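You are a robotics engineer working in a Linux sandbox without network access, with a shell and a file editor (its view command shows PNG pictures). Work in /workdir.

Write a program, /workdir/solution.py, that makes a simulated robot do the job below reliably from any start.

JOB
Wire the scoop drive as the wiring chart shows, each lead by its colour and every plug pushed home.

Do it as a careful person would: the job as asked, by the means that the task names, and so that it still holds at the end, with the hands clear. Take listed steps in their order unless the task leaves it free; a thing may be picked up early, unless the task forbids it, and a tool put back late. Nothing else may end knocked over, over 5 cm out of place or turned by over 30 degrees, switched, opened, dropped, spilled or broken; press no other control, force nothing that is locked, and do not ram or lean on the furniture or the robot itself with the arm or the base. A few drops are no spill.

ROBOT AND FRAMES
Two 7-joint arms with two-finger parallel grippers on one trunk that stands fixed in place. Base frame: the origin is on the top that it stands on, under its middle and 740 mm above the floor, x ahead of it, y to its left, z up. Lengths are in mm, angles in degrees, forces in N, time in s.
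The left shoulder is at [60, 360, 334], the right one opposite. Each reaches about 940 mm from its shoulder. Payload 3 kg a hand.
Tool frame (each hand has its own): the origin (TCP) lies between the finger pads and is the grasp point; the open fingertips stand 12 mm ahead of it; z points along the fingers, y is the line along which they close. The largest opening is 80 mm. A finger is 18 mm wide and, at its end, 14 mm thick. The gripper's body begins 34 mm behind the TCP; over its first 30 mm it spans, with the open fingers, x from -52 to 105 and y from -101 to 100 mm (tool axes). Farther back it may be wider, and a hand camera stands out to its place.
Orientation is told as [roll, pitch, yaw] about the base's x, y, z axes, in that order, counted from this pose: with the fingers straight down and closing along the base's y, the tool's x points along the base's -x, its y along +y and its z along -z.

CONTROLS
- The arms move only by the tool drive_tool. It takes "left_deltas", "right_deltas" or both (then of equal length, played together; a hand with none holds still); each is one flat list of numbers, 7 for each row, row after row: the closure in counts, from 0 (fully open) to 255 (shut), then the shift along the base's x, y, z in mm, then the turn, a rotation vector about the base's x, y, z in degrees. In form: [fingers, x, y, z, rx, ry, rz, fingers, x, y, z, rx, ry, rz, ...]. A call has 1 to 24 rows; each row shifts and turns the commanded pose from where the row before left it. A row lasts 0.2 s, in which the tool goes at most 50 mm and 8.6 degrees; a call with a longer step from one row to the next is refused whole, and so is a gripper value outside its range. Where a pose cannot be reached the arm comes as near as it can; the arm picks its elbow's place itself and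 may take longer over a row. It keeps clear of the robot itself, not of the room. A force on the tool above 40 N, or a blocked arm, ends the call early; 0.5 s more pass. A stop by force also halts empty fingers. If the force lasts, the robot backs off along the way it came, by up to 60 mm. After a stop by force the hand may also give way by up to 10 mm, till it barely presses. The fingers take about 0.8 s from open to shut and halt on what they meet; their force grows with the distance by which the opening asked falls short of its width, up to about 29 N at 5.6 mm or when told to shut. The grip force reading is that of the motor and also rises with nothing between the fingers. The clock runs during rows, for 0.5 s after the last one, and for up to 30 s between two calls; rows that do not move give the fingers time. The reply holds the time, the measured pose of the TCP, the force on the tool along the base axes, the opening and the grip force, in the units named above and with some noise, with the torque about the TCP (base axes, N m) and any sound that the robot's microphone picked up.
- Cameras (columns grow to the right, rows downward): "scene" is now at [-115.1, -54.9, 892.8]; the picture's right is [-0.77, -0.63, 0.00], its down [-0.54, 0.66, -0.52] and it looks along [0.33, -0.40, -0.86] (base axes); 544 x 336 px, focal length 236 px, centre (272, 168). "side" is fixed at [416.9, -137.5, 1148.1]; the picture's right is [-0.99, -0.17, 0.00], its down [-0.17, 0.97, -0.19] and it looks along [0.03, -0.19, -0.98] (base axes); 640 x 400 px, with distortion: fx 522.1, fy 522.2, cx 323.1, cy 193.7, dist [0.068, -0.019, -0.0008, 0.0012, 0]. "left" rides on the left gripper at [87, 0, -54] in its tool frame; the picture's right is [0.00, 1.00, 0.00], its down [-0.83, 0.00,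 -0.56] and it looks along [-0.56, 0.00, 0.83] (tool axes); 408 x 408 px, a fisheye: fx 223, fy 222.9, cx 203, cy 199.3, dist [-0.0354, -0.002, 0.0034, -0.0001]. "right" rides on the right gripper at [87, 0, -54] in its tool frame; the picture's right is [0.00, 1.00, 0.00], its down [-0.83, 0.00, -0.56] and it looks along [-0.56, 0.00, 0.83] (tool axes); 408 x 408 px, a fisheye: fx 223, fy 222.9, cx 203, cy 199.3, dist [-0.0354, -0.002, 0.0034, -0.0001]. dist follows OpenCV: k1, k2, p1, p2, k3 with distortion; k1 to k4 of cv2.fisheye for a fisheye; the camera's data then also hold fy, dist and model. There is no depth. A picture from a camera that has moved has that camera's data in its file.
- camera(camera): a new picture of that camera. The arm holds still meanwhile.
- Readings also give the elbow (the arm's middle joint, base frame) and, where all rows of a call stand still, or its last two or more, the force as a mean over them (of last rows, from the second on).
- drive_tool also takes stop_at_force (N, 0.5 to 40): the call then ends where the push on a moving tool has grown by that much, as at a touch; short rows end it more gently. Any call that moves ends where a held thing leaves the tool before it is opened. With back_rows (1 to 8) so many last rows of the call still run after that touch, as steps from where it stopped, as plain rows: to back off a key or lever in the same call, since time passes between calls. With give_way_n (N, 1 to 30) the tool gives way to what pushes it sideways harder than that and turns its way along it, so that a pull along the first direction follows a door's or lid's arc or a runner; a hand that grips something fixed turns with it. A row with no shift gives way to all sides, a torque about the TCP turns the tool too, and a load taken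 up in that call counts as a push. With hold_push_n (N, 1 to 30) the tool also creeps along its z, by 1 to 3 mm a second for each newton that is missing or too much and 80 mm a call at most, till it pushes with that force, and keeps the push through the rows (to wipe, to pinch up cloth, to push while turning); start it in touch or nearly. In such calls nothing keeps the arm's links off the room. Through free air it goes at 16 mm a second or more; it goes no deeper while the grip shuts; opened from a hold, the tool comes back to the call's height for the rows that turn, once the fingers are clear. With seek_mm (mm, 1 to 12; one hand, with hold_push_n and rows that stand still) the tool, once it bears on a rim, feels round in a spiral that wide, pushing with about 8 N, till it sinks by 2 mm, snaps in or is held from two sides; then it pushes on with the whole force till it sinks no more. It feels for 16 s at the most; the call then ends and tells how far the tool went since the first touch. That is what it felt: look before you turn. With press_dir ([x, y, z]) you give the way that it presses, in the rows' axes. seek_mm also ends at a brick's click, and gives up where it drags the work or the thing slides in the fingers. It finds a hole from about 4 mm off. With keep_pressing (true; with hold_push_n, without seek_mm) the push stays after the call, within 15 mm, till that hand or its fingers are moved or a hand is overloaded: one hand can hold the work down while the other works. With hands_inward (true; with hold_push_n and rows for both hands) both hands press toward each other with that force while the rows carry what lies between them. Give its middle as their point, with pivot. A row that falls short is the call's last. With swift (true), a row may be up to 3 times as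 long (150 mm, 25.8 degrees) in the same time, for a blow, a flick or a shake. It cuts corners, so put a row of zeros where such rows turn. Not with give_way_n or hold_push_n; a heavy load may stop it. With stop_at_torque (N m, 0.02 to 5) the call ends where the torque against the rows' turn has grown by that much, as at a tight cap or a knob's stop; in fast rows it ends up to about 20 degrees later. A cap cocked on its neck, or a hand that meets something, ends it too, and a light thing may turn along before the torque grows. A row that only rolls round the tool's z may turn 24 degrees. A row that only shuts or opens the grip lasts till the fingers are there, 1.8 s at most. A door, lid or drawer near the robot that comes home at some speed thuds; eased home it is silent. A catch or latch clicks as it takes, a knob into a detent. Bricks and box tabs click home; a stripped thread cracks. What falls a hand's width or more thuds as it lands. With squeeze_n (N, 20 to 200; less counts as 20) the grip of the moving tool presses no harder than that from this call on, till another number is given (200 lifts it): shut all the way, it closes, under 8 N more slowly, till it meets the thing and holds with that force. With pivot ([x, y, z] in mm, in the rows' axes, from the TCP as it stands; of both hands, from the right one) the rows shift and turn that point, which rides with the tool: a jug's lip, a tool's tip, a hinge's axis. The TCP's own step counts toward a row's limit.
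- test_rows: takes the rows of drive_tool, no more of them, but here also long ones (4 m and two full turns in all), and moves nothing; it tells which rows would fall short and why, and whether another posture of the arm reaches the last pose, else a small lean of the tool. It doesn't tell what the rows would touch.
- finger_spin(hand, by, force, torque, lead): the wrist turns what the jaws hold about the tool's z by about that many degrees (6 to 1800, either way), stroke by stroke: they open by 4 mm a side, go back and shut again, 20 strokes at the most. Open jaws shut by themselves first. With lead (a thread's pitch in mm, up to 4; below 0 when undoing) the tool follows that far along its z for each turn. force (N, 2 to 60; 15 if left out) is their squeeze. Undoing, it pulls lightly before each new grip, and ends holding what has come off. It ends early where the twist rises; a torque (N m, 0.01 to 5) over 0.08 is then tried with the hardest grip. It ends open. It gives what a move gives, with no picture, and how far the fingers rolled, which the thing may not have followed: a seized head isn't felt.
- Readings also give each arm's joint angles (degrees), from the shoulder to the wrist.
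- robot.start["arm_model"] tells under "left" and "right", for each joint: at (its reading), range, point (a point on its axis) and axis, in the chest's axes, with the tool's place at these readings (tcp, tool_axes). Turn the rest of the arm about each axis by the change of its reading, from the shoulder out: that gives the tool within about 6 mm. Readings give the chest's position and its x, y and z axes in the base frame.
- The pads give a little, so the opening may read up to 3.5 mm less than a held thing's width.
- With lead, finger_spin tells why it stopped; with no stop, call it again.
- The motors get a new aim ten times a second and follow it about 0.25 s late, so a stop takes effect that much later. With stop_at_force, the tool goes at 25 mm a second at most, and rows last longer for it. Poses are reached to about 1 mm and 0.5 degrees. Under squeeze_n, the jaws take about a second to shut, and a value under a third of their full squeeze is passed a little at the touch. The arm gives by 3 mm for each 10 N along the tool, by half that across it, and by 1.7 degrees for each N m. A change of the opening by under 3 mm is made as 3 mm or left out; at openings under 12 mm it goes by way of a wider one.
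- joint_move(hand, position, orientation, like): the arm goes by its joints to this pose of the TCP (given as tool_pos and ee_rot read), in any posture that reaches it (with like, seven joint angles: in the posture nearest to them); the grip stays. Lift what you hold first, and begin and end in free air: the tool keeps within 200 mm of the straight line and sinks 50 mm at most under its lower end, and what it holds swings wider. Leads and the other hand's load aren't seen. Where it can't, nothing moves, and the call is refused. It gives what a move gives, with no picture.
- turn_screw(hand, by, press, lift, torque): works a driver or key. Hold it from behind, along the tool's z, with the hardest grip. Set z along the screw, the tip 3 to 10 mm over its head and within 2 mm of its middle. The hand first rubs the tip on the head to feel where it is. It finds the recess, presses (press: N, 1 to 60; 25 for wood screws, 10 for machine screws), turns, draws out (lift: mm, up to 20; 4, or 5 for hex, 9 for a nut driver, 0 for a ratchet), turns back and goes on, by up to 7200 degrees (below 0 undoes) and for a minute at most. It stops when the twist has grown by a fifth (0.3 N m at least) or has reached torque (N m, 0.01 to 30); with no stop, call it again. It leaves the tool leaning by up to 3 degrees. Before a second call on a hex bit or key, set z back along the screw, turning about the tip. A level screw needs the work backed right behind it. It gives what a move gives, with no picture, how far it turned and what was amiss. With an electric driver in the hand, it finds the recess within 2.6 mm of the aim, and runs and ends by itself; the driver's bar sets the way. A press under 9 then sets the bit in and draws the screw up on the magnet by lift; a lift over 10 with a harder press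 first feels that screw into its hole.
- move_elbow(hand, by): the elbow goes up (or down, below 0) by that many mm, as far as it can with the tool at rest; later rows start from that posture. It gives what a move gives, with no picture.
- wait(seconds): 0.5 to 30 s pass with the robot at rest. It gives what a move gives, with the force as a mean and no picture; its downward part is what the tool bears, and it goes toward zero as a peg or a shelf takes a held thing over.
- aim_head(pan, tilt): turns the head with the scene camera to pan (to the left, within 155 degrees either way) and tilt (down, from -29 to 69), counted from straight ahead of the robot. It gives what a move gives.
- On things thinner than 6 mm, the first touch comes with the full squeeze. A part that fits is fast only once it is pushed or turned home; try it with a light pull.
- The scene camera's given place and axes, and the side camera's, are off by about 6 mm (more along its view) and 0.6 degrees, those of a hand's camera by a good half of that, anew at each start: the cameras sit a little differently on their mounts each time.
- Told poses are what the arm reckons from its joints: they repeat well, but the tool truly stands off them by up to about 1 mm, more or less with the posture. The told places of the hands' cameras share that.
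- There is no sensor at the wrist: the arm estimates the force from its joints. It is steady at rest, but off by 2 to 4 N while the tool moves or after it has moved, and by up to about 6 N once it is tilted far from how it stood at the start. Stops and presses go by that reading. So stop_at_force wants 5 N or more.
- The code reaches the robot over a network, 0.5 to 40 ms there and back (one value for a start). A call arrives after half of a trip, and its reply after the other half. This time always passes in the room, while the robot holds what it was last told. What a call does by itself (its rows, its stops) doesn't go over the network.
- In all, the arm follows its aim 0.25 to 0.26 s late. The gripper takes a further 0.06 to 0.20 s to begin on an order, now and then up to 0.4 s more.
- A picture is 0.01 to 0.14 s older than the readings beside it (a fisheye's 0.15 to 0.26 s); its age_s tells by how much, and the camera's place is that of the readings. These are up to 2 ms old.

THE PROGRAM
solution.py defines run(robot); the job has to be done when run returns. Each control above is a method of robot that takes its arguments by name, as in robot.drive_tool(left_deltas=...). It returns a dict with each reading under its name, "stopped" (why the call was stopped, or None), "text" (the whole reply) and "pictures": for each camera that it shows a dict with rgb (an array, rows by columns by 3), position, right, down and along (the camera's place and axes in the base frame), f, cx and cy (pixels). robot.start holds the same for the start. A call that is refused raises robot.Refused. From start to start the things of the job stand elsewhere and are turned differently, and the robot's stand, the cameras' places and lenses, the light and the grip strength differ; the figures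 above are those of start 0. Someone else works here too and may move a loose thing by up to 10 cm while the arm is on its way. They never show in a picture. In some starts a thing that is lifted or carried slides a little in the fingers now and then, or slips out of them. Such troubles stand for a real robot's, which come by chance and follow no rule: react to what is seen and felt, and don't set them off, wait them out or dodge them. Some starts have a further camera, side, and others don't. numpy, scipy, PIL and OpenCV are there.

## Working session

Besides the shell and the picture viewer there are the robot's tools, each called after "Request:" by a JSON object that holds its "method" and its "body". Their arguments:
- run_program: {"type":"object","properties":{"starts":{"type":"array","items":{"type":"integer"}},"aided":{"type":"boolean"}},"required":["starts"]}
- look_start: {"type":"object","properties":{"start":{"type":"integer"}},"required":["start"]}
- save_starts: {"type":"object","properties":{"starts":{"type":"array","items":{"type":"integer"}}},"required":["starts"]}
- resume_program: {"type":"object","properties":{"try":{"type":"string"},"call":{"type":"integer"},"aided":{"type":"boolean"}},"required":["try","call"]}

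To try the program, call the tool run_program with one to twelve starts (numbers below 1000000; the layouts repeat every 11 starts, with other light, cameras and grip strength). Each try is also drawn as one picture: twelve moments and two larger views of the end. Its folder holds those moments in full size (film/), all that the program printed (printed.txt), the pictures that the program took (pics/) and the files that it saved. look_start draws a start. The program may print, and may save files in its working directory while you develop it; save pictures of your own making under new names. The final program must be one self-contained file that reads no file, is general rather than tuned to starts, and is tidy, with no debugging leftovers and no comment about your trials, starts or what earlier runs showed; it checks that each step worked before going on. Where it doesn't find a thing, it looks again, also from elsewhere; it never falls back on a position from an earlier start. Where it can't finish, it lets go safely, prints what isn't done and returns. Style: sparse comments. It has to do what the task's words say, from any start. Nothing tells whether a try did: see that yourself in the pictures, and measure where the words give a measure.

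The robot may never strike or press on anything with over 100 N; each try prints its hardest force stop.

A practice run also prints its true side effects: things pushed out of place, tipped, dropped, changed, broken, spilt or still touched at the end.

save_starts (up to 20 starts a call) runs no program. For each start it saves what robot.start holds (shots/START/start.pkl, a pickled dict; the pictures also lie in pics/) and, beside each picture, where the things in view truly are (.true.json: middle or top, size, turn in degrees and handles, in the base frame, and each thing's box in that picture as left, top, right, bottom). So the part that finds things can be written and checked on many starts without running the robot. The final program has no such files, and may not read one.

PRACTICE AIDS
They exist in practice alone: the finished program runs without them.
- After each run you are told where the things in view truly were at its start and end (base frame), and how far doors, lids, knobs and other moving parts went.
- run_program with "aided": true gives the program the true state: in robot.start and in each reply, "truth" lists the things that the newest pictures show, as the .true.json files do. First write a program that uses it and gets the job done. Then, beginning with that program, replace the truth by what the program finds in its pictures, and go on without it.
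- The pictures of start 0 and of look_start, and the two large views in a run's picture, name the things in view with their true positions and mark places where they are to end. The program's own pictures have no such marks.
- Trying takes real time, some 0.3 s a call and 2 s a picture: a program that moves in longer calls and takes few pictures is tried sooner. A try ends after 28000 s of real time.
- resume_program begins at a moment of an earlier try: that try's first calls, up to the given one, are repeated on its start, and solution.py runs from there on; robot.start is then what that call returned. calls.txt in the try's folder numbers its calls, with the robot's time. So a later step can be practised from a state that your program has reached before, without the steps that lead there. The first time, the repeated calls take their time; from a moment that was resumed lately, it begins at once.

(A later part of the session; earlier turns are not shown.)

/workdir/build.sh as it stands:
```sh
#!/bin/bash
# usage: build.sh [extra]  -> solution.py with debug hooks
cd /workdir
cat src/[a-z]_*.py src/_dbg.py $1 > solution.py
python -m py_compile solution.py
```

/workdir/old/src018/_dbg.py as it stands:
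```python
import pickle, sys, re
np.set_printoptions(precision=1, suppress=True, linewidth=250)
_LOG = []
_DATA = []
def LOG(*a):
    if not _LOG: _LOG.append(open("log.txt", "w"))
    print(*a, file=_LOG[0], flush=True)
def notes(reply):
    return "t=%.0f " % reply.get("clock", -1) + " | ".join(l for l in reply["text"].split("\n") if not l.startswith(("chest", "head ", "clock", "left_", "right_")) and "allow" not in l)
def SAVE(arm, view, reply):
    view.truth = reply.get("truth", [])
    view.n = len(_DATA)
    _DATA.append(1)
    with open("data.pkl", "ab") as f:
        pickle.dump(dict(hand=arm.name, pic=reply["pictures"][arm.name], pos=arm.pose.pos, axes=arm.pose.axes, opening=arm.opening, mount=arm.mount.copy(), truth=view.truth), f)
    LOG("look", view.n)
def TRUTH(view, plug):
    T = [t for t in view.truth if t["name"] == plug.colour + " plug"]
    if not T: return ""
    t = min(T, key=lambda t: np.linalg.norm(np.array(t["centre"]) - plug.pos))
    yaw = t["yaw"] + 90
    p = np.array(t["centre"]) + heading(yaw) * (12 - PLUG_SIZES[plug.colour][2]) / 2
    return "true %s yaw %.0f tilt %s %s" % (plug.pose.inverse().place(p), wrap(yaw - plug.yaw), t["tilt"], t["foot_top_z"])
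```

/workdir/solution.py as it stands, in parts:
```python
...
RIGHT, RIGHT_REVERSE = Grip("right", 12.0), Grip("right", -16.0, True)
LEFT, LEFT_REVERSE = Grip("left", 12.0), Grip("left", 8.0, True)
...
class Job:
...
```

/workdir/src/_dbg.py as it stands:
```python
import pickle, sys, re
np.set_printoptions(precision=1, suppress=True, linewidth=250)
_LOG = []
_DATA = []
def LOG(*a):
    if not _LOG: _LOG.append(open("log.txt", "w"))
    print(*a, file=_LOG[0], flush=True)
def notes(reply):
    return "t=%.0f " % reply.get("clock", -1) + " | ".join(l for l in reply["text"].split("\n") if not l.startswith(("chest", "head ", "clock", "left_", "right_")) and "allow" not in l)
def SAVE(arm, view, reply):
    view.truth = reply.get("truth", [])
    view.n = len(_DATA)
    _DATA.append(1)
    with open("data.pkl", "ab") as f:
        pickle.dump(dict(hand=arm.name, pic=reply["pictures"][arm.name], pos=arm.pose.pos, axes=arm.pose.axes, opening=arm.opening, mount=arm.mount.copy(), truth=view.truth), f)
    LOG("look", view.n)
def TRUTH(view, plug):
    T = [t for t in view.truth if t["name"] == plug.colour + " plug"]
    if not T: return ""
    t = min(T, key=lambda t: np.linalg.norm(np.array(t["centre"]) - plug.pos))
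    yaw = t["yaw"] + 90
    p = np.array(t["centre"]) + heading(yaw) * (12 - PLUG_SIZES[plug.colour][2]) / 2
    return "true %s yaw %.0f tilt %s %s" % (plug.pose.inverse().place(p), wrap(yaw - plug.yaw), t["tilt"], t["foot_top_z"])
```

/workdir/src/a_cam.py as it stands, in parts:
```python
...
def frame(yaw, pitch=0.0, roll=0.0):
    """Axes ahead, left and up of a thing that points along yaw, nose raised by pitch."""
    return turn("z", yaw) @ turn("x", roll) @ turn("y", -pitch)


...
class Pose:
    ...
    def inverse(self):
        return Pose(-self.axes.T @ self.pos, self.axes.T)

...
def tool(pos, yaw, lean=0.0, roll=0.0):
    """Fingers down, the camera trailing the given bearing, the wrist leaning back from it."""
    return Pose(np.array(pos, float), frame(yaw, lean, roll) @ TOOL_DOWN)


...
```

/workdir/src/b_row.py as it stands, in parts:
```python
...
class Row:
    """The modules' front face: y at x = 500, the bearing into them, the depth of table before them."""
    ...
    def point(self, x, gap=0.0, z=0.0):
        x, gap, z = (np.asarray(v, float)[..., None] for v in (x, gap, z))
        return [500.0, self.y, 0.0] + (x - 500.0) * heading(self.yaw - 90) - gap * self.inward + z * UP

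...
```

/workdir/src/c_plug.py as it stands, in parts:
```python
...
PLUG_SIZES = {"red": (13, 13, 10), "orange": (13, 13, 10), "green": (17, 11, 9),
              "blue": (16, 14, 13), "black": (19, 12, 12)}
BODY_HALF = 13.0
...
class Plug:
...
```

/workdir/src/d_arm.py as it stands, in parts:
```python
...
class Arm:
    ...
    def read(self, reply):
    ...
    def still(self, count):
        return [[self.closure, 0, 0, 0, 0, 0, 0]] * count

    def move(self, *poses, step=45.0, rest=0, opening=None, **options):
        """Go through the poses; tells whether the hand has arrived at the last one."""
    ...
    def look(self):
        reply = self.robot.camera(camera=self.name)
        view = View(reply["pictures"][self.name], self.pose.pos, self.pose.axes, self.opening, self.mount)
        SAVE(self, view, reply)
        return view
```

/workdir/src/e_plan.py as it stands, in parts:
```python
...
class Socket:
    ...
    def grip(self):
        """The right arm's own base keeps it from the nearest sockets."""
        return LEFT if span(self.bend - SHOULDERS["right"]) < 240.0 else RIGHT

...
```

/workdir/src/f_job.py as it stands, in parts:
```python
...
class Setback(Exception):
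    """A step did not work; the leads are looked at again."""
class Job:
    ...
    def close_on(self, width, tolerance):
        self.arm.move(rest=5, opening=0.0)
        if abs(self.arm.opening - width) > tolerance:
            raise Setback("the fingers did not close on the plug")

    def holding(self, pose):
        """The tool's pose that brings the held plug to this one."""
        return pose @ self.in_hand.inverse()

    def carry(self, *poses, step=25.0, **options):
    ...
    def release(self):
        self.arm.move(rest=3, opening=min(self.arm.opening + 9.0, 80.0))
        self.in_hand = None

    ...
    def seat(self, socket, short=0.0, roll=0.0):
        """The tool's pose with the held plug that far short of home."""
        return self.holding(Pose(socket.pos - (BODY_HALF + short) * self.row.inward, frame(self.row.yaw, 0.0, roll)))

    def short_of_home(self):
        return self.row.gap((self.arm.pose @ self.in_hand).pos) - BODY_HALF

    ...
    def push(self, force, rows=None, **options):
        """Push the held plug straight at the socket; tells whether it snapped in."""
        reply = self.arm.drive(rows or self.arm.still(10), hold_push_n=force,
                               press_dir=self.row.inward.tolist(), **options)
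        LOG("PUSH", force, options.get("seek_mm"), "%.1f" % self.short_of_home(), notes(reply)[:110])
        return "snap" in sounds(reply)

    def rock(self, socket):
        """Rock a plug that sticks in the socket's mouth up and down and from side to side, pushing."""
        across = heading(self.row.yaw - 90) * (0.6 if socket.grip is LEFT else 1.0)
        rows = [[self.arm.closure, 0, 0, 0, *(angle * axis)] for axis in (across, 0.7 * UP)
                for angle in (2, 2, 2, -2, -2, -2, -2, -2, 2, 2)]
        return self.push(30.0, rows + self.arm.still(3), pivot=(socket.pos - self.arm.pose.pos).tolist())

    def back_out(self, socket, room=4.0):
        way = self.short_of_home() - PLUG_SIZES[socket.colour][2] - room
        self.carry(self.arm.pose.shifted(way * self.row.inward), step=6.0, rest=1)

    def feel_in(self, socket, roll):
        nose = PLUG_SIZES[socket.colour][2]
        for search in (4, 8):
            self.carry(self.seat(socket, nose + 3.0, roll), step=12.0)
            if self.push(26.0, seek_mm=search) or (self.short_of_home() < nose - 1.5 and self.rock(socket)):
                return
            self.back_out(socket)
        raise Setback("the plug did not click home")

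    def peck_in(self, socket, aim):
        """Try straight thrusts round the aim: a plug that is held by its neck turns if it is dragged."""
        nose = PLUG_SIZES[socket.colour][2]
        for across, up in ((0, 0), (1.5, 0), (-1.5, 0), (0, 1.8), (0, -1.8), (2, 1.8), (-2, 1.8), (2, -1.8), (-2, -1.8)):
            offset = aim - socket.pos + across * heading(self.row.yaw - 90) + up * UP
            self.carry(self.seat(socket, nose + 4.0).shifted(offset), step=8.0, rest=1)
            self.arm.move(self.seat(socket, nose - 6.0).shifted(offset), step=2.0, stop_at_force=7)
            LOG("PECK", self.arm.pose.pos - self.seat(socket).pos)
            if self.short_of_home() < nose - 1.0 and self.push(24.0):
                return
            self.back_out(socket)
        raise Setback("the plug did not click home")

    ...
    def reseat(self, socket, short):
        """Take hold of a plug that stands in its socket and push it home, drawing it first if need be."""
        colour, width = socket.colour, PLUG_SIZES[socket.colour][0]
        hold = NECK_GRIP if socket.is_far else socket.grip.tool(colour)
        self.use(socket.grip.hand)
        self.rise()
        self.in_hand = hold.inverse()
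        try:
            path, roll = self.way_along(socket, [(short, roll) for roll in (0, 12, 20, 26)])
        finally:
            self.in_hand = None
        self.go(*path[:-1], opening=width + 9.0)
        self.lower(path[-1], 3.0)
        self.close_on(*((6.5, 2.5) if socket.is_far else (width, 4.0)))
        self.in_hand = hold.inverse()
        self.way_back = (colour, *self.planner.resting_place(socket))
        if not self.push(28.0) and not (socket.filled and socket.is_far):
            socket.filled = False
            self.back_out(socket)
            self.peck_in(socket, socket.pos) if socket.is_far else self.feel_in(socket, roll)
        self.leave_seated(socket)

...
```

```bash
new='''    def resting_place(self, socket, other=None):
        """Spot and bearing for a plug that would not go in, such that its lead stays on the table."""
        colour = socket.colour
        if socket.twin.filled:
            value, yaws = self.tethered_spots(socket)
        else:
            if other is None:
                yaw = bearing(socket.twin.pos - socket.pos)
                other = Plug(colour, lying(colour, socket.bend + (LEADS[colour][0] - BEND_LENGTH) * heading(yaw), yaw))
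            pos, _, unsure = trail(other, [(socket.bend, BEND_LENGTH), (self.spots, 0.0)])
            yaws = bearing(self.spots - pos)
            value = self.prospect(socket, self.spots, yaws) + 2.0 * self.safety(pos) - 0.2 * unsure
        yaws = socket.unwound(yaws)
        best = np.argmax(np.where(self.fits(socket.grip, self.spots, yaws), value, -np.inf))
        return self.spots[best], yaws[best]

'''
s=s.replace(old,new);open(p,'w').write(s)
p='/workdir/src/f_job.py';s=open(p).read()
s=s.replace("self.planner.resting_place(move))","self.planner.resting_place(socket, move.other))")
old=s[s.index("        self.way_back = (colour, *self.planner.resting_place(Move("):s.index("        if not self.push(28.0)")]
s=s.replace(old,"        self.way_back = (colour, *self.planner.resting_place(socket))\n")
s=s.replace("def short_of(self, socket):","def short_of_home(self):").replace("self.short_of(socket)","self.short_of_home()").replace("self.short_of(rest)","self.short_of_home()").replace("self.short_of(None)","self.short_of_home()")
s=s.replace('''    def short_of_home(self):
        """How far the held plug is from home."""
''','''    def short_of_home(self):
''')
open(p,'w').write(s)
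E
cat > t.py <<'E'
from dev import *
import time
for r in RUNS:
    V,m=loadrun(r)
    S=[V[k][0] for k in ('r:s0','r:s1','r:s2')];row=Row(-200 if r.endswith('t2') else -150,90.,298.)
    calibrate([V['r:c80'][0],V['r:c20'][0]])
    xs=np.array([140,252,318,415,465,515,565,662,728,840.])+50*r.endswith('start1')
    so=[]
    for c,ks in dict(red=(0,1),orange=(2,3),black=(4,7),green=(5,8),blue=(6,9)).items():
        w,e=(Socket(c,row.point(xs[k],0,34),row.point(xs[k],120,34)) for k in ks);w.twin,e.twin=e,w;so+=[w,e]
    t=time.time();P=Planner(Plan(S,row),so);out=[]
    for c in ('red','orange','black','green','blue'):
        M=P.moves(c)
        if not M: out.append(c+' NONE');continue
        b=max(M,key=lambda m:m.value);out.append('%s %s%s(%d,%d)>(%d,%d) %d'%(c[:3],b.kind[:3],b.grip.hand[0]+'R'*b.grip.reverse,b.plug.pos[0],row.gap(b.plug.pos),b.spot[0],row.gap(b.spot),b.value))
        if b.other: 
            sp,y=P.resting_place(b.socket,b.other);out[-1]+=' o(%d,%d) r(%d,%d,%d)'%(b.other.pos[0],row.gap(b.other.pos),sp[0],row.gap(sp),y)
    print(r[-7:],''.join(s.grip.hand[0].upper() if s.is_far else s.grip.hand[0] for s in so),' | '.join(out),'%.1fs'%(time.time()-t))
E
python t.py
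```

```text
start11 llrrrrrrrr red rakr(300,61)>(300,130) -25 | ora relrR(400,107)>(756,203) -1 | bla rakr(477,48)>(477,130) 0 | gre insr(546,171)>(432,240) 14 o(783,170) r(336,168,180) | blu insr(687,269)>(744,119) 28 o(478,198) r(852,191,0) 5.1s
_start1 lrrrrrrrrR red relr(507,160)>(792,167) -24 | ora relr(299,125)>(324,144) -18 | bla rakr(492,61)>(492,130) -41 | gre insr(544,110)>(544,110) 18 o(849,152) r(384,168,182) | blu insr(831,209)>(696,119) 26 o(530,205) r(852,179,4) 5.0s
_start2 llrrrrrrrr red relr(443,257)>(432,120) -55 | ora rakr(456,51)>(456,130) -30 | bla rakr(494,71)>(494,220) -22 | gre rakr(763,111)>(763,144) 4 | blu insr(760,240)>(768,119) 24 o(483,217) r(852,143,11) 5.5s
_start3 llrrrrrrrr red rakr(308,65)>(308,130) -32 | ora relr(429,145)>(828,203) -1 | bla insr(561,107)>(384,240) 0 o(711,114) r(336,156,186) | gre rakr(424,82)>(424,175) -5 | blu insr(659,213)>(659,213) 28 o(476,190) r(852,143,7) 4.3s
_start4 llrrrrrrrr red rakr(310,80)>(310,130) -27 | ora rakr(450,78)>(450,130) -23 | bla rakr(525,64)>(525,145) -27 | gre insr(826,252)>(768,155) 23 o(469,171) r(816,143,4) | blu insr(660,154)>(780,191) 25 o(479,205) r(852,143,9) 4.2s
_start5 llrrrrrrrr red rakr(468,74)>(468,130) -16 | ora rakr(420,30)>(420,130) -29 | bla insr(446,197)>(456,180) 29 o(732,197) r(372,168,175) | gre rakr(564,223)>(564,160) 0 | blu rakr(649,229)>(649,175) -3 4.4s
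_start6 llrrrrrrrr red relr(492,208)>(612,132) -16 | ora rakr(449,32)>(449,130) -24 | bla insr(563,115)>(384,240) 6 o(713,120) r(324,144,183) | gre insr(492,158)>(516,120) 14 o(799,151) r(336,144,179) | blu insr(764,268)>(876,239) 14 o(489,239) r(852,203,5) 3.9s
_start7 llrrrrrrrr red relr(508,268)>(612,144) -29 | ora rakr(495,71)>(495,145) -25 | bla insr(440,110)>(444,216) 25 o(743,138) r(336,144,181) | gre rakr(842,46)>(842,129) -46 | blu insr(718,266)>(780,119) 28 o(478,198) r(852,167,4) 4.8s
_start8 llrrrrrrrr red rakr(324,46)>(324,145) -35 | ora relr(395,110)>(876,203) -3 | bla insr(521,108)>(372,240) 22 o(707,137) r(336,168,184) | gre insr(822,238)>(840,215) 23 o(483,186) r(828,167,3) | blu insr(699,235)>(876,239) 20 o(481,210) r(852,155,8) 4.4s
_start9 llrrrrrrrr red relrR(334,138)>(684,204) -2 | ora relr(431,110)>(816,191) -12 | bla insr(451,162)>(360,240) -1 o(688,117) r(348,180,190) | gre insr(556,154)>(456,240) 11 o(798,156) r(384,192,185) | blu insr(789,219)>(804,119) 21 o(483,218) r(852,179,5) 4.4s
start10 llrrrrrrrr red rakr(300,60)>(300,130) -32 | ora relr(427,151)>(852,191) 1 | bla rakr(405,99)>(405,190) -18 | gre insr(541,204)>(456,240) 13 o(799,147) r(336,168,183) | blu insr(790,262)>(840,119) 29 o(478,198) r(852,179,2) 4.5s
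```

```bash
cd /workdir && grep -n "seek" runs/018_start5/calls.txt | cut -c1-150 | head; grep -n "seek" runs/018_start9/calls.txt | cut -c1-150 | head -5; grep STUDY runs/018_start5/log.txt runs/018_start9/log.txt; grep -n -A3 "HOLD \[-0.1 -0.   3.3" runs/018_start5/log.txt | cut -c1-420
```

```text
runs/018_start5/log.txt:STUDY Row(y=np.float64(-149.91265228283376), yaw=np.float64(90.18510699683087), depth=0.0) {'red': [0, 1], 'orange': [2, 3], 'green': [5, 8], 'blue': [6, 9], 'black': [4, 7]} [[142.4 253.2 319.  415.9 466.1 515.9 565.8 662.9 728.8 841. ]
runs/018_start9/log.txt:STUDY Row(y=np.float64(-149.37865020887656), yaw=np.float64(89.97210226043117), depth=0.0) {'red': [0, 1], 'orange': [2, 3], 'green': [5, 8], 'blue': [6, 9], 'black': [4, 7]} [[140.  251.8 317.8 415.2 465.4 515.4 565.5 662.6 728.5 840.6]
379:HOLD [-0.1 -0.   3.3] 13.8 0.73 true [0.4 0.6 1.1] yaw -0 tilt 90 [30.0, 42.0]
380-right 2 {} [ 663.7 -181.6   48.1] [0.1, -12.2, 90.5] 18.1 [0.5, -1.5, 1.2] [ -9.  41.  24. 110.  -7.  29. -75.] None t=528 
381-right 10 {'hold_push_n': 24.0, 'press_dir': [-0.0032307209430115715, 0.9999947812074763, 0.0], 'seek_mm': 4} [ 662.9 -170.4   46.7] [0.0, -10.1, 90.3] 18.1 [-2.4, -0.9, 0.8] [ -6.  41.  22. 110.  -9.  30. -72.] stopped in row 10 (right hand): it sank and bears again, or is held from two sides; the commanded pose is now the measured one t=530 the right tool went since the first touch: [-0.3, 7.6, -0.6] | stopped i
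382-SEEK black 663.0 [-0.  -4.5 -0.4] False t=530 the right tool went since the first touch: [-0.3, 7.6, -0.6] | stopped in row 10 (right hand): it sank and bears again, or is held from two side
```

```bash
cd /workdir && head -5 runs/018_start5/calls.txt | cut -c1-200; awk '{print}' runs/018_start5/calls.txt | grep -nE " 5(2[4-9]|3[0-2])\.[0-9]" | cut -c1-200; grep -nE " 3(8[7-9]|9[0-4])\.[0-9]" runs/018_start9/calls.txt | cut -c1-160; grep -n -B3 "SEEK orange 318" runs/018_start9/log.txt | head -4| cut -c1-300
```

```text
1 2.8 s drive_tool
2 6.3 s drive_tool
3 6.4 s camera
4 8.5 s drive_tool
5 8.6 s camera
263:263 526.4 s drive_tool
264:264 526.5 s camera
265:265 527.5 s drive_tool
266:266 530.4 s drive_tool
267:267 532.2 s drive_tool
268:268 532.2 s camera
195:195 387.6 s drive_tool
196:196 393.0 s drive_tool
197:197 394.7 s drive_tool
198:198 394.8 s camera
270-HOLD [0.1 0.  2.3] -15.6 0.28 true [-0.3 -0.   2.4] yaw -0 tilt 81 [26.0, 46.0]
271-right 2 {} [ 317.7 -178.2   45.1] [-0.1, -11.8, 90.1] 12.2 [1.4, -0.9, -0.4] [  53.   11.   -7.  160.   92.    9. -135.] None t=388 
272-right 10 {'hold_push_n': 24.0, 'press_dir': [0.00048690739010069824, 0.9999998814605897, 0.0], 'seek_mm': 4} [ 317.7 -172.9   48.3] [-1.0, -10.1, 89.6] 12.2 [0.8, -3.4, 1.2] [  54.   11.   -5.  161.   89.    7. -130.] stopped in row 10 (right hand): it sank and bears again, or is held from two s
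273:SEEK orange 318.0 [-0.1 -7.1  3.1] False t=393 the right tool went since the first touch: [-0.3, 0.8, 2.6] | stopped in row 10 (right hand): it sank and bears again, or is held from two sides
```

```bash
cd /workdir && cat > x6.py <<'E'

def run(robot):
    job = Job(robot)
    five = robot.start["clock"] > 500
    job.row = row = Row(-149.9, 90.185, 298.) if five else Row(-149.38, 89.97, 298.)
    x, colour = (662.9, "black") if five else (317.8, "orange")
    p = row.point(x, 0, 34); s = Socket(colour, p, p - 120 * row.inward)
    job.arm.closure = 255.
    job.in_hand = RIGHT.tool(colour).inverse()
    def tr():
        v = job.arm.look(); LOG("TRUE", TRUTH(v, Plug(colour, job.arm.pose @ job.in_hand)), job.arm.reply["right_ee_rot"])
    tr()
    ok = job.rock(s); tr()
    if not ok:
        ok = job.rock(s); tr()
    job.release(); tr()
E
./build.sh x6.py
```

```text
(no output)
```

Request:
{"method": "resume_program", "body": {"try": "018_start5", "call": 266, "aided": true}}

```text
start 5: the program crashed; ended at 554 s after 7 calls; force stops 2, the hardest at 44 N; side effects: none; picture: runs/019_start5/film.png
truly, at the start (base frame, mm): red lead middle [317.0, -265.0, 3.0]; red plug middle [166.0, -308.0, 7.0], turned 106.0 degrees; red plug middle [468.0, -223.0, 7.0], turned -74.0 degrees; orange lead middle [262.0, -187.0, 3.0]; orange plug middle [106.0, -193.0, 7.0], turned 92.0 degrees; orange plug middle [419.0, -181.0, 7.0], turned -88.0 degrees; black lead middle [627.0, -354.0, 3.0]; black plug middle [444.0, -347.0, 6.0], turned 88.0 degrees; black plug middle [810.0, -363.0, 6.0], turned -93.0 degrees; green lead middle [742.0, -323.0, 4.0]; green plug middle [563.0, -372.0, 6.0], turned 105.0 degrees; green plug middle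 [922.0, -275.0, 6.0], turned -75.0 degrees; blue lead middle [421.0, -386.0, 3.0]; blue plug middle [193.0, -393.0, 7.0], turned 92.0 degrees; blue plug middle [649.0, -379.0, 7.0], turned -88.0 degrees; wiring chart middle [490.0, 34.0, 140.0], turned 0.0 degrees
truly, at the end (base frame, mm): red lead middle [214.0, -288.0, 14.0]; red plug middle [140.0, -164.0, 35.0], turned 0.0 degrees; red plug middle [350.0, -350.0, 7.0], turned -103.0 degrees; orange lead middle [393.0, -296.0, 23.0]; orange plug middle [286.0, -316.0, 8.0], turned 65.0 degrees; orange plug middle [415.0, -164.0, 35.0], turned 0.0 degrees; black lead middle [607.0, -262.0, 5.0]; black plug middle [461.0, -363.0, 6.0], turned 120.0 degrees; black plug middle [648.0, -160.0, 8.0], turned 88.0 degrees; green lead middle [744.0, -254.0, 3.0]; green plug middle [567.0, -298.0, 8.0], turned 123.0 degrees; green plug middle [926.0, -272.0, 6.0], turned -99.0 degrees; blue lead middle [421.0, -386.0, 3.0]; blue plug middle [193.0, -393.0, 7.0], turned 92.0 degrees; blue plug middle [649.0, -379.0, 7.0], turned -88.0 degrees; wiring chart middle [490.0, 34.0, 140.0], turned 0.0 degrees
truly, parts that move: stapler arm turns from 0 (shut) to 9 (open) degrees: -0 at the start, -0 to -0 on the way, -0 at the end
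Traceback (most recent call last):
  File "solution.py", line 1355, in run
    job.release(); tr()
                   ~~^^
  File "solution.py", line 1350, in tr
    v = job.arm.look(); LOG("TRUE", TRUTH(v, Plug(colour, job.arm.pose @ job.in_hand)), job.arm.reply["right_ee_rot"])
                                                          ~~~~~~~~~~~~~^~~~~~~~~~~~~
  File "solution.py", line 64, in __matmul__
    return Pose(self.pos + self.axes @ other.pos, self.axes @ other.axes)
                                       ^^^^^^^^^
AttributeError: 'NoneType' object has no attribute 'pos'
```

Request:
{"method": "resume_program", "body": {"try": "018_start9", "call": 196, "aided": true}}

```text
start 9: the program crashed; ended at 406 s after 7 calls; force stops 0; side effects: none; picture: runs/020_start9/film.png
truly, at the start (base frame, mm): red lead middle [184.0, -250.0, 3.0]; red plug middle [32.0, -212.0, 7.0], turned 76.0 degrees; red plug middle [336.0, -289.0, 7.0], turned -104.0 degrees; orange lead middle [277.0, -238.0, 3.0]; orange plug middle [122.0, -215.0, 7.0], turned 82.0 degrees; orange plug middle [432.0, -260.0, 7.0], turned -98.0 degrees; black lead middle [630.0, -272.0, 3.0]; black plug middle [451.0, -312.0, 6.0], turned 103.0 degrees; black plug middle [808.0, -231.0, 6.0], turned -77.0 degrees; green lead middle [743.0, -297.0, 3.0]; green plug middle [557.0, -305.0, 6.0], turned 92.0 degrees; green plug middle [930.0, -290.0, 6.0], turned -88.0 degrees; blue lead middle [564.0, -387.0, 3.0]; blue plug middle [336.0, -406.0, 7.0], turned 95.0 degrees; blue plug middle [792.0, -369.0, 7.0], turned -85.0 degrees; wiring chart middle [490.0, 34.0, 140.0], turned 0.0 degrees
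truly, at the end (base frame, mm): red lead middle [210.0, -287.0, 14.0]; red plug middle [140.0, -165.0, 35.0], turned 0.0 degrees; red plug middle [345.0, -323.0, 7.0], turned -86.0 degrees; orange lead middle [374.0, -301.0, 10.0]; orange plug middle [318.0, -170.0, 32.0], turned 0.0 degrees; orange plug middle [493.0, -397.0, 7.0], turned -120.0 degrees; black lead middle [631.0, -284.0, 3.0]; black plug middle [451.0, -312.0, 6.0], turned 103.0 degrees; black plug middle [814.0, -278.0, 6.0], turned -91.0 degrees; green lead middle [744.0, -301.0, 3.0]; green plug middle [557.0, -305.0, 6.0], turned 92.0 degrees; green plug middle [930.0, -290.0, 6.0], turned -85.0 degrees; blue lead middle [564.0, -385.0, 3.0]; blue plug middle [337.0, -409.0, 7.0], turned 97.0 degrees; blue plug middle [792.0, -369.0, 7.0], turned -86.0 degrees; wiring chart middle [490.0, 34.0, 140.0], turned 0.0 degrees
truly, parts that move: stapler arm turns from 0 (shut) to 9 (open) degrees: -0 at the start, -0 to -0 on the way, -0 at the end
Traceback (most recent call last):
  File "solution.py", line 1355, in run
    job.release(); tr()
                   ~~^^
  File "solution.py", line 1350, in tr
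    v = job.arm.look(); LOG("TRUE", TRUTH(v, Plug(colour, job.arm.pose @ job.in_hand)), job.arm.reply["right_ee_rot"])
                                                          ~~~~~~~~~~~~~^~~~~~~~~~~~~
  File "solution.py", line 64, in __matmul__
    return Pose(self.pos + self.axes @ other.pos, self.axes @ other.axes)
                                       ^^^^^^^^^
AttributeError: 'NoneType' object has no attribute 'pos'
```

```bash
cd /workdir && cut -c1-420 runs/019_start5/log.txt | grep -v ^look; cut -c1-420 runs/020_start9/log.txt | grep -v ^look
```

```text
TRUE true [ -3.7  25.3 -33. ] yaw 102 tilt 30 [-4.0, 50.0] [0.8, -10.9, 91.7]
right 23 {'hold_push_n': 30.0, 'press_dir': [-0.003228853505763822, 0.9999947872389328, 0.0], 'pivot': [-7.000849158777896, 12.72598023608893, -33.7]} [ 670.5 -160.6   68.1] [1.3, -10.0, 90.5] 3.0 [-10.0, -29.8, 5.4] [ -6.  41.  24. 107.  -9.  35. -71.] None t=547 stops so far: 2, the hardest at 44 N
PUSH 30.0 None -4.8 t=547 stops so far: 2, the hardest at 44 N
TRUE true [ -5.   26.5 -33.7] yaw 101 tilt 31 [-3.0, 50.0] [1.3, -10.0, 90.5]
right 23 {'hold_push_n': 30.0, 'press_dir': [-0.003228853505763822, 0.9999947872389328, 0.0], 'pivot': [-7.600849158777919, 11.22598023608893, -34.099999999999994]} [ 670.8 -160.6   68.1] [1.3, -10.1, 90.6] 3.0 [-7.0, -30.7, 5.2] [ -6.  41.  24. 107.  -9.  35. -71.] None t=552 stops so far: 2, the hardest at 44 N
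PUSH 30.0 None -4.8 t=552 stops so far: 2, the hardest at 44 N
TRUE true [ -5.   25.8 -33.7] yaw 102 tilt 31 [-3.0, 50.0] [1.3, -10.1, 90.6]
right 3 {} [ 670.9 -160.8   68.1] [1.3, -10.1, 90.6] 12.2 [0.5, 0.1, 0.5] [ -6.  41.  24. 107.  -9.  35. -71.] None t=554 stops so far: 2, the hardest at 44 N
TRUE true [-0.2 -0.2  2.4] yaw -0 tilt 78 [28.0, 51.0] [-1.0, -10.1, 89.6]
right 23 {'hold_push_n': 30.0, 'press_dir': [0.0005235987516737316, 0.9999998629221643, 0.0], 'pivot': [0.20002497558164123, 23.715399692554968, -14.299999999999997]} [ 317.3 -168.3   48.1] [-1.0, -9.2, 88.9] 12.2 [0.0, -29.1, 3.7] [  52.   11.   -3.  161.   86.    6. -125.] None t=398 
PUSH 30.0 None 3.1 t=398 
TRUE true [-1.8  0.5  2.6] yaw 0 tilt 76 [27.0, 51.0] [-1.0, -9.2, 88.9]
right 23 {'hold_push_n': 30.0, 'press_dir': [0.0005235987516737316, 0.9999998629221643, 0.0], 'pivot': [0.5000249755816526, 19.01539969255498, -14.100000000000001]} [ 317.4 -166.3   48.2] [-1.0, -9.3, 89.2] 12.2 [1.1, -28.9, 2.9] [  50.   11.   -1.  160.   86.    5. -125.] None t=403 
PUSH 30.0 None 1.1 t=403 
TRUE true [-3.8  0.5  2.4] yaw 0 tilt 75 [27.0, 52.0] [-1.0, -9.3, 89.2]
right 3 {} [ 317.5 -166.4   48.1] [-1.0, -9.5, 89.2] 21.3 [0.8, -1.7, -0.3] [  50.   11.   -1.  160.   86.    6. -126.] None t=406 
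```

```bash
cd /workdir && python - <<'E'
p='/workdir/src/f_job.py';s=open(p).read()
old=s[s.index("    def feel_in(self"):s.index("    def peck_in(")]
new='''    def regrip(self, socket, roll):
        """Let the socket straighten a plug that is partly in, take it again and push."""
        colour = socket.colour
        hold = socket.grip.tool(colour, OVER_CABLES if socket.grip is LEFT else OVER_TABLE)
        short = self.short_of_home() + 1.5
        self.arm.move(rest=4, opening=self.arm.opening + 5.0)
        self.in_hand = hold.inverse()
        self.arm.move(self.seat(socket, short, roll))
        self.close_on(PLUG_SIZES[colour][0], 3.0)
        return self.push(30.0)

    def feel_in(self, socket, roll):
        nose = PLUG_SIZES[socket.colour][2]
        for search in (4, 8):
            self.carry(self.seat(socket, nose + 3.0, roll), step=12.0)
            if self.push(26.0, seek_mm=search):
                return
            if self.short_of_home() < nose - 1.5 and self.rock(socket):
                return
            if self.short_of_home() < nose - 5.0 and self.regrip(socket, roll):
                return
            self.back_out(socket)
        raise Setback("the plug did not click home")

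'''
s=s.replace(old,new)
s=s.replace('''        if abs(self.arm.opening - width) > tolerance:
            raise''','''        if abs(self.arm.opening - width) > tolerance:
            self.in_hand = None
            raise''')
open(p,'w').write(s)
E
cat > x6.py <<'E'

def run(robot):
    job = Job(robot)
    job.row = row = Row(-149.38, 89.97, 298.)
    x, colour = (317.8, "orange")
    p = row.point(x, 0, 34); s = Socket(colour, p, p - 120 * row.inward)
    job.arm.closure = 255.
    job.in_hand = RIGHT.tool(colour).inverse()
    def tr():
        v = job.arm.look(); LOG("TRUE", TRUTH(v, Plug(colour, job.arm.pose @ job.in_hand)), job.arm.reply["right_ee_rot"])
    ok = job.rock(s); tr()
    ok = job.regrip(s, 0.0); tr()
    job.release()
E
./build.sh x6.py
```

```text
(no output)
```

Request:
{"method": "resume_program", "body": {"try": "018_start9", "call": 196, "aided": true}}

```text
start 9: the program ran to its end; ended at 408 s after 8 calls; force stops 0; side effects: none; picture: runs/021_start9/film.png
truly, at the start (base frame, mm): red lead middle [184.0, -250.0, 3.0]; red plug middle [32.0, -212.0, 7.0], turned 76.0 degrees; red plug middle [336.0, -289.0, 7.0], turned -104.0 degrees; orange lead middle [277.0, -238.0, 3.0]; orange plug middle [122.0, -215.0, 7.0], turned 82.0 degrees; orange plug middle [432.0, -260.0, 7.0], turned -98.0 degrees; black lead middle [630.0, -272.0, 3.0]; black plug middle [451.0, -312.0, 6.0], turned 103.0 degrees; black plug middle [808.0, -231.0, 6.0], turned -77.0 degrees; green lead middle [743.0, -297.0, 3.0]; green plug middle [557.0, -305.0, 6.0], turned 92.0 degrees; green plug middle [930.0, -290.0, 6.0], turned -88.0 degrees; blue lead middle [564.0, -387.0, 3.0]; blue plug middle [336.0, -406.0, 7.0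], turned 95.0 degrees; blue plug middle [792.0, -369.0, 7.0], turned -85.0 degrees; wiring chart middle [490.0, 34.0, 140.0], turned 0.0 degrees
truly, at the end (base frame, mm): red lead middle [210.0, -287.0, 14.0]; red plug middle [140.0, -165.0, 35.0], turned 0.0 degrees; red plug middle [345.0, -323.0, 7.0], turned -86.0 degrees; orange lead middle [375.0, -301.0, 10.0]; orange plug middle [318.0, -170.0, 32.0], turned 1.0 degrees; orange plug middle [494.0, -398.0, 7.0], turned -120.0 degrees; black lead middle [631.0, -284.0, 3.0]; black plug middle [451.0, -312.0, 6.0], turned 103.0 degrees; black plug middle [814.0, -278.0, 6.0], turned -91.0 degrees; green lead middle [744.0, -301.0, 3.0]; green plug middle [557.0, -305.0, 6.0], turned 92.0 degrees; green plug middle [930.0, -290.0, 6.0], turned -85.0 degrees; blue lead middle [564.0, -385.0, 3.0]; blue plug middle [337.0, -409.0, 7.0], turned 97.0 degrees; blue plug middle [792.0, -369.0, 7.0], turned -86.0 degrees; wiring chart middle [490.0, 34.0, 140.0], turned 0.0 degrees
```

```bash
cd /workdir && cut -c1-300 runs/021_start9/log.txt | grep -v ^look
```

```text
right 23 {'hold_push_n': 30.0, 'press_dir': [0.0005235987516737316, 0.9999998629221643, 0.0], 'pivot': [0.20002497558164123, 23.715399692554968, -14.299999999999997]} [ 317.2 -168.5   48.1] [-1.1, -9.4, 88.9] 12.2 [-1.2, -31.2, 4.7] [  53.   11.   -3.  160.   87.    6. -126.] None t=398 
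PUSH 30.0 None 3.3 t=398 
TRUE true [-1.6  0.4  2.6] yaw -1 tilt 76 [27.0, 51.0] [-1.1, -9.4, 88.9]
right 4 {} [ 317.2 -168.6   48. ] [-1.0, -9.5, 89.0] 17.5 [0.4, 0.6, -0.6] [  52.   11.   -3.  160.   88.    6. -127.] None t=401 
right 1 {} [ 318.1 -161.4   43.5] [0.1, -12.4, 90.5] 17.5 [0.3, -6.4, 1.7] [  51.   12.   -3.  159.   92.    9. -134.] None t=402 
right 5 {} [ 318.5 -161.4   43.2] [-0.2, -12.6, 90.3] 12.2 [2.0, -7.6, -0.3] [  51.   12.   -3.  159.   93.    9. -135.] None t=404 
right 10 {'hold_push_n': 30.0, 'press_dir': [0.0005235987516737316, 0.9999998629221643, 0.0]} [ 318.4 -161.1   43.4] [-0.2, -11.8, 90.0] 12.2 [2.3, -29.6, 4.6] [  51.   12.   -3.  159.   92.    8. -133.] None t=406 
PUSH 30.0 None -4.6 t=406 
TRUE true [-11.4   0.5  -2.3] yaw 1 tilt 95 [23.0, 41.0] [-0.2, -11.8, 90.0]
right 3 {} [ 318.4 -161.3   43.4] [-0.2, -11.8, 90.0] 21.3 [1.4, -0.6, -0.4] [  51.   12.   -3.  159.   92.    8. -133.] None t=408 
```

```bash
cd /workdir && python - <<'E'
p='/workdir/src/f_job.py';s=open(p).read()
s=s.replace('''        return self.push(30.0, rows + self.arm.still(3), pivot=(socket.pos - self.arm.pose.pos).tolist())
''','''        snapped = self.push(26.0, rows, pivot=(socket.pos - self.arm.pose.pos).tolist())
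        return self.push(30.0, seek_mm=1) or snapped
''')
s=s.replace("        return self.push(30.0)\n","        return self.push(30.0, seek_mm=1)\n")
s=s.replace("if not self.push(28.0) and","if not self.push(28.0, seek_mm=1) and")
open(p,'w').write(s)
E
./build.sh x6.py
```

```text
(no output)
```

Request:
{"method": "resume_program", "body": {"try": "018_start9", "call": 196, "aided": true}}

```text
start 9: the program ran to its end; ended at 427 s after 9 calls; force stops 0; side effects: none; picture: runs/022_start9/film.png
truly, at the start (base frame, mm): red lead middle [184.0, -250.0, 3.0]; red plug middle [32.0, -212.0, 7.0], turned 76.0 degrees; red plug middle [336.0, -289.0, 7.0], turned -104.0 degrees; orange lead middle [277.0, -238.0, 3.0]; orange plug middle [122.0, -215.0, 7.0], turned 82.0 degrees; orange plug middle [432.0, -260.0, 7.0], turned -98.0 degrees; black lead middle [630.0, -272.0, 3.0]; black plug middle [451.0, -312.0, 6.0], turned 103.0 degrees; black plug middle [808.0, -231.0, 6.0], turned -77.0 degrees; green lead middle [743.0, -297.0, 3.0]; green plug middle [557.0, -305.0, 6.0], turned 92.0 degrees; green plug middle [930.0, -290.0, 6.0], turned -88.0 degrees; blue lead middle [564.0, -387.0, 3.0]; blue plug middle [336.0, -406.0, 7.0], turned 95.0 degrees; blue plug middle [792.0, -369.0, 7.0], turned -85.0 degrees; wiring chart middle [490.0, 34.0, 140.0], turned 0.0 degrees
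truly, at the end (base frame, mm): red lead middle [210.0, -287.0, 14.0]; red plug middle [140.0, -165.0, 35.0], turned 0.0 degrees; red plug middle [345.0, -323.0, 7.0], turned -86.0 degrees; orange lead middle [374.0, -300.0, 10.0]; orange plug middle [318.0, -169.0, 32.0], turned 0.0 degrees; orange plug middle [493.0, -397.0, 7.0], turned -121.0 degrees; black lead middle [631.0, -284.0, 3.0]; black plug middle [451.0, -312.0, 6.0], turned 103.0 degrees; black plug middle [814.0, -278.0, 6.0], turned -91.0 degrees; green lead middle [744.0, -301.0, 3.0]; green plug middle [557.0, -305.0, 6.0], turned 92.0 degrees; green plug middle [930.0, -290.0, 6.0], turned -85.0 degrees; blue lead middle [564.0, -385.0, 3.0]; blue plug middle [337.0, -409.0, 7.0], turned 97.0 degrees; blue plug middle [792.0, -369.0, 7.0], turned -86.0 degrees; wiring chart middle [490.0, 34.0, 140.0], turned 0.0 degrees
```

```bash
cd /workdir && cut -c1-380 runs/022_start9/log.txt | grep -v ^look
```

```text
right 20 {'hold_push_n': 26.0, 'press_dir': [0.0005235987516737316, 0.9999998629221643, 0.0], 'pivot': [0.20002497558164123, 23.715399692554968, -14.299999999999997]} [ 317.5 -169.4   48.3] [-0.9, -9.4, 89.1] 12.2 [-0.2, -25.1, 4.1] [  52.   11.   -3.  161.   87.    6. -126.] None t=398 
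PUSH 26.0 None 4.2 t=398 
right 10 {'hold_push_n': 30.0, 'press_dir': [0.0005235987516737316, 0.9999998629221643, 0.0], 'seek_mm': 1} [ 316.9 -170.1   47.6] [-3.2, -11.1, 89.4] 12.2 [0.4, -3.0, 1.0] [  52.   12.   -3.  159.  102.    5. -142.] stopped in row 10 (right hand): it sank and bears again, or is held from two sides; the commanded pose is now the measured one t=403 the right tool went since the 
PUSH 30.0 1 4.5 t=403 the right tool went since the first touch: [-0.5, -0.6, -0.6] | stopped in row 10 (right hand): it sank 
TRUE true [-1.2  0.5  2.1] yaw 0 tilt 78 [27.0, 50.0] [-3.2, -11.1, 89.4]
right 4 {} [ 316.9 -170.1   47.5] [-3.2, -11.1, 89.4] 17.5 [0.7, -1.6, 1.7] [  52.   12.   -3.  158.  102.    5. -142.] None t=405 
right 1 {} [ 317.7 -172.3   43.4] [0.1, -12.0, 90.2] 17.5 [-0.1, 0.3, 0.0] [  50.   12.   -3.  160.   92.    9. -135.] None t=406 
right 5 {} [ 317.9 -172.2   43.5] [0.0, -12.0, 90.2] 12.2 [0.4, 1.1, 0.1] [  50.   12.   -3.  160.   92.    9. -135.] None t=408 
right 10 {'hold_push_n': 30.0, 'press_dir': [0.0005235987516737316, 0.9999998629221643, 0.0], 'seek_mm': 1} [ 317.8 -170.7   43.6] [-0.8, -11.6, 89.9] 12.2 [3.7, -6.7, 5.1] [  43.   12.    4.  159.   94.    6. -137.] None t=425 the right tool went since the first touch: [-0.2, 1.2, 0.1]
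PUSH 30.0 1 5.0 t=425 the right tool went since the first touch: [-0.2, 1.2, 0.1]
TRUE true [-0.7 -0.  -2.5] yaw -1 tilt 95 [23.0, 41.0] [-0.8, -11.6, 89.9]
right 3 {} [ 317.8 -170.7   43.5] [-0.8, -11.6, 89.8] 21.3 [0.3, 0.8, 1.4] [  43.   12.    4.  159.   94.    6. -137.] None t=427 
```

```bash
cd /workdir && cat > x6.py <<'E'

def run(robot):
    job = Job(robot)
    job.row = row = Row(-149.38, 89.97, 298.)
    x, colour = (317.8, "orange")
    p = row.point(x, 0, 34); s = Socket(colour, p, p - 120 * row.inward)
    job.arm.closure = 255.
    arm = job.arm
    job.in_hand = RIGHT.tool(colour).inverse()
    def tr():
        v = job.arm.look(); LOG("TRUE", TRUTH(v, Plug(colour, job.arm.pose @ job.in_hand)), job.arm.reply["right_ee_rot"], [t["centre"] for t in v.truth if t["name"]=="orange plug"][:2])
    ok = job.rock(s); tr()
    hold = RIGHT.tool(colour, OVER_TABLE)
    short = job.short_of_home() + 1.0
    arm.move(rest=4, opening=arm.opening + 5.0); tr()
    job.in_hand = hold.inverse()
    sag = Pose(s.pos, frame(row.yaw, 5.0)) @ Pose(np.array([-BODY_HALF - short, 0, 0]), np.eye(3))
    arm.move(job.holding(sag)); job.close_on(13, 3); tr()
    arm.move(job.seat(s, short + 0.5), rest=2); tr()
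    ok = job.push(26.0); tr()
    if not ok:
        job.rock(s); tr()
    job.release()
E
./build.sh x6.py
```

```text
(no output)
```

Request:
{"method": "resume_program", "body": {"try": "018_start9", "call": 196, "aided": true}}

```text
start 9: the program ran to its end; ended at 413 s after 13 calls; force stops 0; side effects: none; picture: runs/023_start9/film.png
truly, at the start (base frame, mm): red lead middle [184.0, -250.0, 3.0]; red plug middle [32.0, -212.0, 7.0], turned 76.0 degrees; red plug middle [336.0, -289.0, 7.0], turned -104.0 degrees; orange lead middle [277.0, -238.0, 3.0]; orange plug middle [122.0, -215.0, 7.0], turned 82.0 degrees; orange plug middle [432.0, -260.0, 7.0], turned -98.0 degrees; black lead middle [630.0, -272.0, 3.0]; black plug middle [451.0, -312.0, 6.0], turned 103.0 degrees; black plug middle [808.0, -231.0, 6.0], turned -77.0 degrees; green lead middle [743.0, -297.0, 3.0]; green plug middle [557.0, -305.0, 6.0], turned 92.0 degrees; green plug middle [930.0, -290.0, 6.0], turned -88.0 degrees; blue lead middle [564.0, -387.0, 3.0]; blue plug middle [336.0, -406.0, 7.0], turned 95.0 degrees; blue plug middle [792.0, -369.0, 7.0], turned -85.0 degrees; wiring chart middle [490.0, 34.0, 140.0], turned 0.0 degrees
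truly, at the end (base frame, mm): red lead middle [210.0, -287.0, 14.0]; red plug middle [140.0, -165.0, 35.0], turned 0.0 degrees; red plug middle [345.0, -323.0, 7.0], turned -86.0 degrees; orange lead middle [376.0, -297.0, 14.0]; orange plug middle [318.0, -164.0, 34.0], turned 0.0 degrees; orange plug middle [493.0, -397.0, 7.0], turned -121.0 degrees; black lead middle [631.0, -284.0, 3.0]; black plug middle [451.0, -312.0, 6.0], turned 103.0 degrees; black plug middle [814.0, -278.0, 6.0], turned -91.0 degrees; green lead middle [744.0, -301.0, 3.0]; green plug middle [557.0, -305.0, 6.0], turned 92.0 degrees; green plug middle [930.0, -290.0, 6.0], turned -85.0 degrees; blue lead middle [564.0, -385.0, 3.0]; blue plug middle [337.0, -409.0, 7.0], turned 97.0 degrees; blue plug middle [792.0, -369.0, 7.0], turned -86.0 degrees; wiring chart middle [490.0, 34.0, 140.0], turned 0.0 degrees
```

```bash
cd /workdir && grep -E "^(TRUE|PUSH)" runs/023_start9/log.txt | cut -c1-250
```

```text
PUSH 26.0 None 4.2 t=398 
PUSH 30.0 1 4.5 t=403 the right tool went since the first touch: [-0.5, -0.6, -0.6] | stopped in row 10 (right hand): it sank 
TRUE true [-1.2  0.5  2.1] yaw 0 tilt 78 [27.0, 50.0] [-3.2, -11.1, 89.4] [[317.0, -169.0, 38.0], [493.0, -397.0, 7.0]]
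TRUE true [-2.1 -0.2 -3.9] yaw 0 tilt 95 [23.0, 41.0] [-3.2, -11.1, 89.4] [[318.0, -170.0, 32.0], [493.0, -397.0, 7.0]]
TRUE true [-1.4 -0.3 -0.3] yaw -1 tilt 95 [23.0, 41.0] [-0.2, -17.2, 90.2] [[318.0, -170.0, 32.0], [493.0, -397.0, 7.0]]
TRUE true [-1.9 -0.4 -0.3] yaw -1 tilt 90 [27.0, 41.0] [-0.1, -12.0, 89.6] [[318.0, -171.0, 34.0], [493.0, -397.0, 7.0]]
PUSH 26.0 None -1.0 t=412 heard: snap
TRUE true [-1.7 -0.1 -0.4] yaw -0 tilt 90 [27.0, 41.0] [0.1, -11.2, 89.4] [[318.0, -164.0, 34.0], [493.0, -397.0, 7.0]]
```

```bash
cd /workdir && grep -h -B1 "seek_mm" runs/018_start*/log.txt runs/011*/log.txt | grep -v "^--" | python -c "
import sys,re
L=sys.stdin.read().split('\n')
for a,b in zip(L[::2],L[1::2]):
    f=lambda l:re.findall(r'\[([-\d. ,]+)\]',l.split('}',1)[1])[:2]
    try: print(a[:5],f(a),'->',f(b),'snap' in b)
    except Exception as e: pass
" | tr -s ' ' | head -40
```

```text
right [' 317.7 -180. 45.8', '0.0, -11.9, 90.0'] -> [' 318. -165.6 46.2', '0.0, -10.1, 89.8'] True
right [' 416.1 -179.7 46.1', '0.1, -11.7, 89.9'] -> [' 415.3 -165.1 46.4', '0.9, -10.2, 89.7'] True
right [' 465.6 -181.3 45.9', '0.3, -11.8, 89.7'] -> [' 465.2 -166.7 46.6', '-0.2, -10.3, 89.5'] True
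right [' 662.7 -181.4 45.7', '0.0, -12.1, 90.3'] -> [' 662.2 -165.2 46.2', '-0.6, -10.6, 90.3'] True
right [' 515.2 -178.8 46.9', '0.0, -12.4, 89.7'] -> [' 514.7 -166. 48. ', '0.2, -8.7, 89.1'] True
right [' 729. -178.6 46.5', '0.0, -12.0, 89.9'] -> [' 728.2 -165.4 46.6', '0.8, -9.8, 90.1'] True
right [' 840.7 -181.9 45.5', '0.0, -11.8, 90.6'] -> [' 840.5 -166. 45. ', '0.3, -9.9, 90.7'] True
right [' 565.3 -182.9 45.3', '-0.1, -12.1, 90.1'] -> [' 565.2 -167.3 45. ', '0.3, -10.2, 89.7'] True
left [' 141.3 -178.9 45.5', '0.3, 8.3, -89.6'] -> [' 139.6 -165. 46.4', '-0.1, 4.9, -89.8'] True
left [' 141.1 -179. 46.1', '-0.2, 7.8, -90.3'] -> [' 139.6 -164.2 45.3', '-0.4, 5.3, -90.1'] True
right [' 416.3 -180.2 46.9', '-0.2, -11.7, 90.5'] -> [' 415.7 -165.9 46.7', '0.9, -9.5, 89.6'] True
right [' 466.1 -181.6 46.8', '0.2, -12.0, 90.3'] -> [' 465.9 -165.7 47.1', '0.9, -10.7, 89.7'] True
right [' 663.7 -181.6 48.1', '0.1, -12.2, 90.5'] -> [' 662.9 -170.4 46.7', '0.0, -10.1, 90.3'] False
right [' 663. -181.4 46.4', '0.0, -12.1, 90.3'] -> [' 662.8 -170.4 46.7', '0.0, -10.2, 89.7'] False
right [' 663.1 -180.8 47.1', '-0.2, -12.1, 90.3'] -> [' 662.9 -166.6 46.4', '0.6, -10.3, 90.0'] True
right [' 516.8 -178.3 47.2', '-0.1, -11.9, 90.0'] -> [' 515.5 -166.4 48.4', '-0.7, -10.3, 90.2'] True
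right [' 728.3 -177.6 47.9', '0.0, -11.8, 90.3'] -> [' 728.9 -165.7 48.1', '0.5, -9.4, 90.2'] True
right [' 840.4 -180.6 45.9', '0.1, -12.1, 90.3'] -> [' 840.5 -166.4 46.1', '0.0, -9.7, 90.5'] True
right [' 566.7 -182.1 46.4', '0.0, -12.1, 90.1'] -> [' 566. -165.2 45.9', '0.0, -10.5, 90.0'] True
left [' 140.3 -177.9 45. ', '0.1, 7.9, -90.0'] -> [' 140. -165.4 46.5', '0.7, 4.7, -90.0'] True
right [' 317.7 -178.2 45.1', '-0.1, -11.8, 90.1'] -> [' 317.7 -172.9 48.3', '-1.0, -10.1, 89.6'] False
right [' 317.6 -178. 45. ', '0.2, -11.9, 90.0'] -> [' 317.5 -170.3 48.8', '-0.1, -6.5, 88.6'] False
right [' 317.6 -178.7 45.7', '-0.2, -11.8, 90.1'] -> [' 317.8 -167.7 46.7', '-0.6, -9.2, 89.6'] True
right [' 464.9 -181. 45.9', '0.2, -12.0, 89.7'] -> [' 465.1 -167.1 46.5', '-0.1, -10.7, 89.4'] True
right [' 663. -181.1 46.5', '0.2, -11.7, 90.3'] -> [' 662.3 -172.9 46.5', '-1.1, -10.2, 90.4'] False
right [' 663.2 -180.9 46.5', '0.1, -12.1, 90.1'] -> [' 662.2 -171.9 45.9', '-0.9, -10.5, 90.0'] False
right [' 662.7 -180.9 45.3', '0.1, -11.6, 90.2'] -> [' 662.2 -167.8 45.9', '-0.6, -9.8, 90.2'] True
right [' 515.6 -178.4 46.6', '0.0, -12.0, 90.1'] -> [' 515.1 -166.4 47.6', '0.0, -9.3, 90.0'] True
right [' 729.2 -178.9 46.5', '0.1, -12.1, 90.1'] -> [' 728.3 -167.4 47.1', '0.7, -10.1, 89.8'] True
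right [' 840.8 -181.8 45.5', '-0.2, -11.9, 90.1'] -> [' 840.4 -168.3 45.4', '0.6, -10.7, 90.3'] True
right [' 415.6 -179.5 45.4', '0.0, -11.8, 90.0'] -> [' 415. -168. 47.1', '0.0, -9.4, 89.8'] True
right [' 564.9 -181.5 43.9', '-0.2, -11.7, 89.9'] -> [' 565.3 -166.7 45.5', '0.1, -10.2, 89.6'] True
right [' 515. -176. 46.8', '-0.3, -11.6, 90.0'] -> [' 514. -163.8 47.8', '0.5, -8.6, 88.6'] True
right [' 727.7 -176. 43.1', '0.1, -12.2, 90.2'] -> [' 727.7 -163.9 43.3', '0.7, -9.8, 89.5'] True
right [' 840.1 -179.3 45.6', '-0.3, -11.8, 90.5'] -> [' 839.6 -163.3 45.5', '0.8, -9.7, 90.6'] True
right [' 565. -179.8 43.5', '0.1, -12.0, 90.1'] -> [' 564.7 -163.7 43. ', '0.3, -10.6, 89.7'] True
right [' 415.3 -176.9 46.3', '-0.3, -12.3, 90.5'] -> [' 414.9 -162.8 46.5', '0.8, -10.0, 90.3'] True
right [' 663.2 -178.4 47.6', '-0.1, -12.0, 90.3'] -> [' 662.7 -163.9 47.2', '0.5, -10.5, 90.2'] True
right [' 466.2 -179.9 44.5', '-0.3, -12.2, 90.2'] -> [' 465.8 -164.4 44.2', '0.7, -10.8, 89.6'] True
right [' 515.7 -177.2 47.7', '-0.2, -12.0, 90.1'] -> [' 515.7 -163.3 47.6', '0.8, -10.1, 90.1'] True
```

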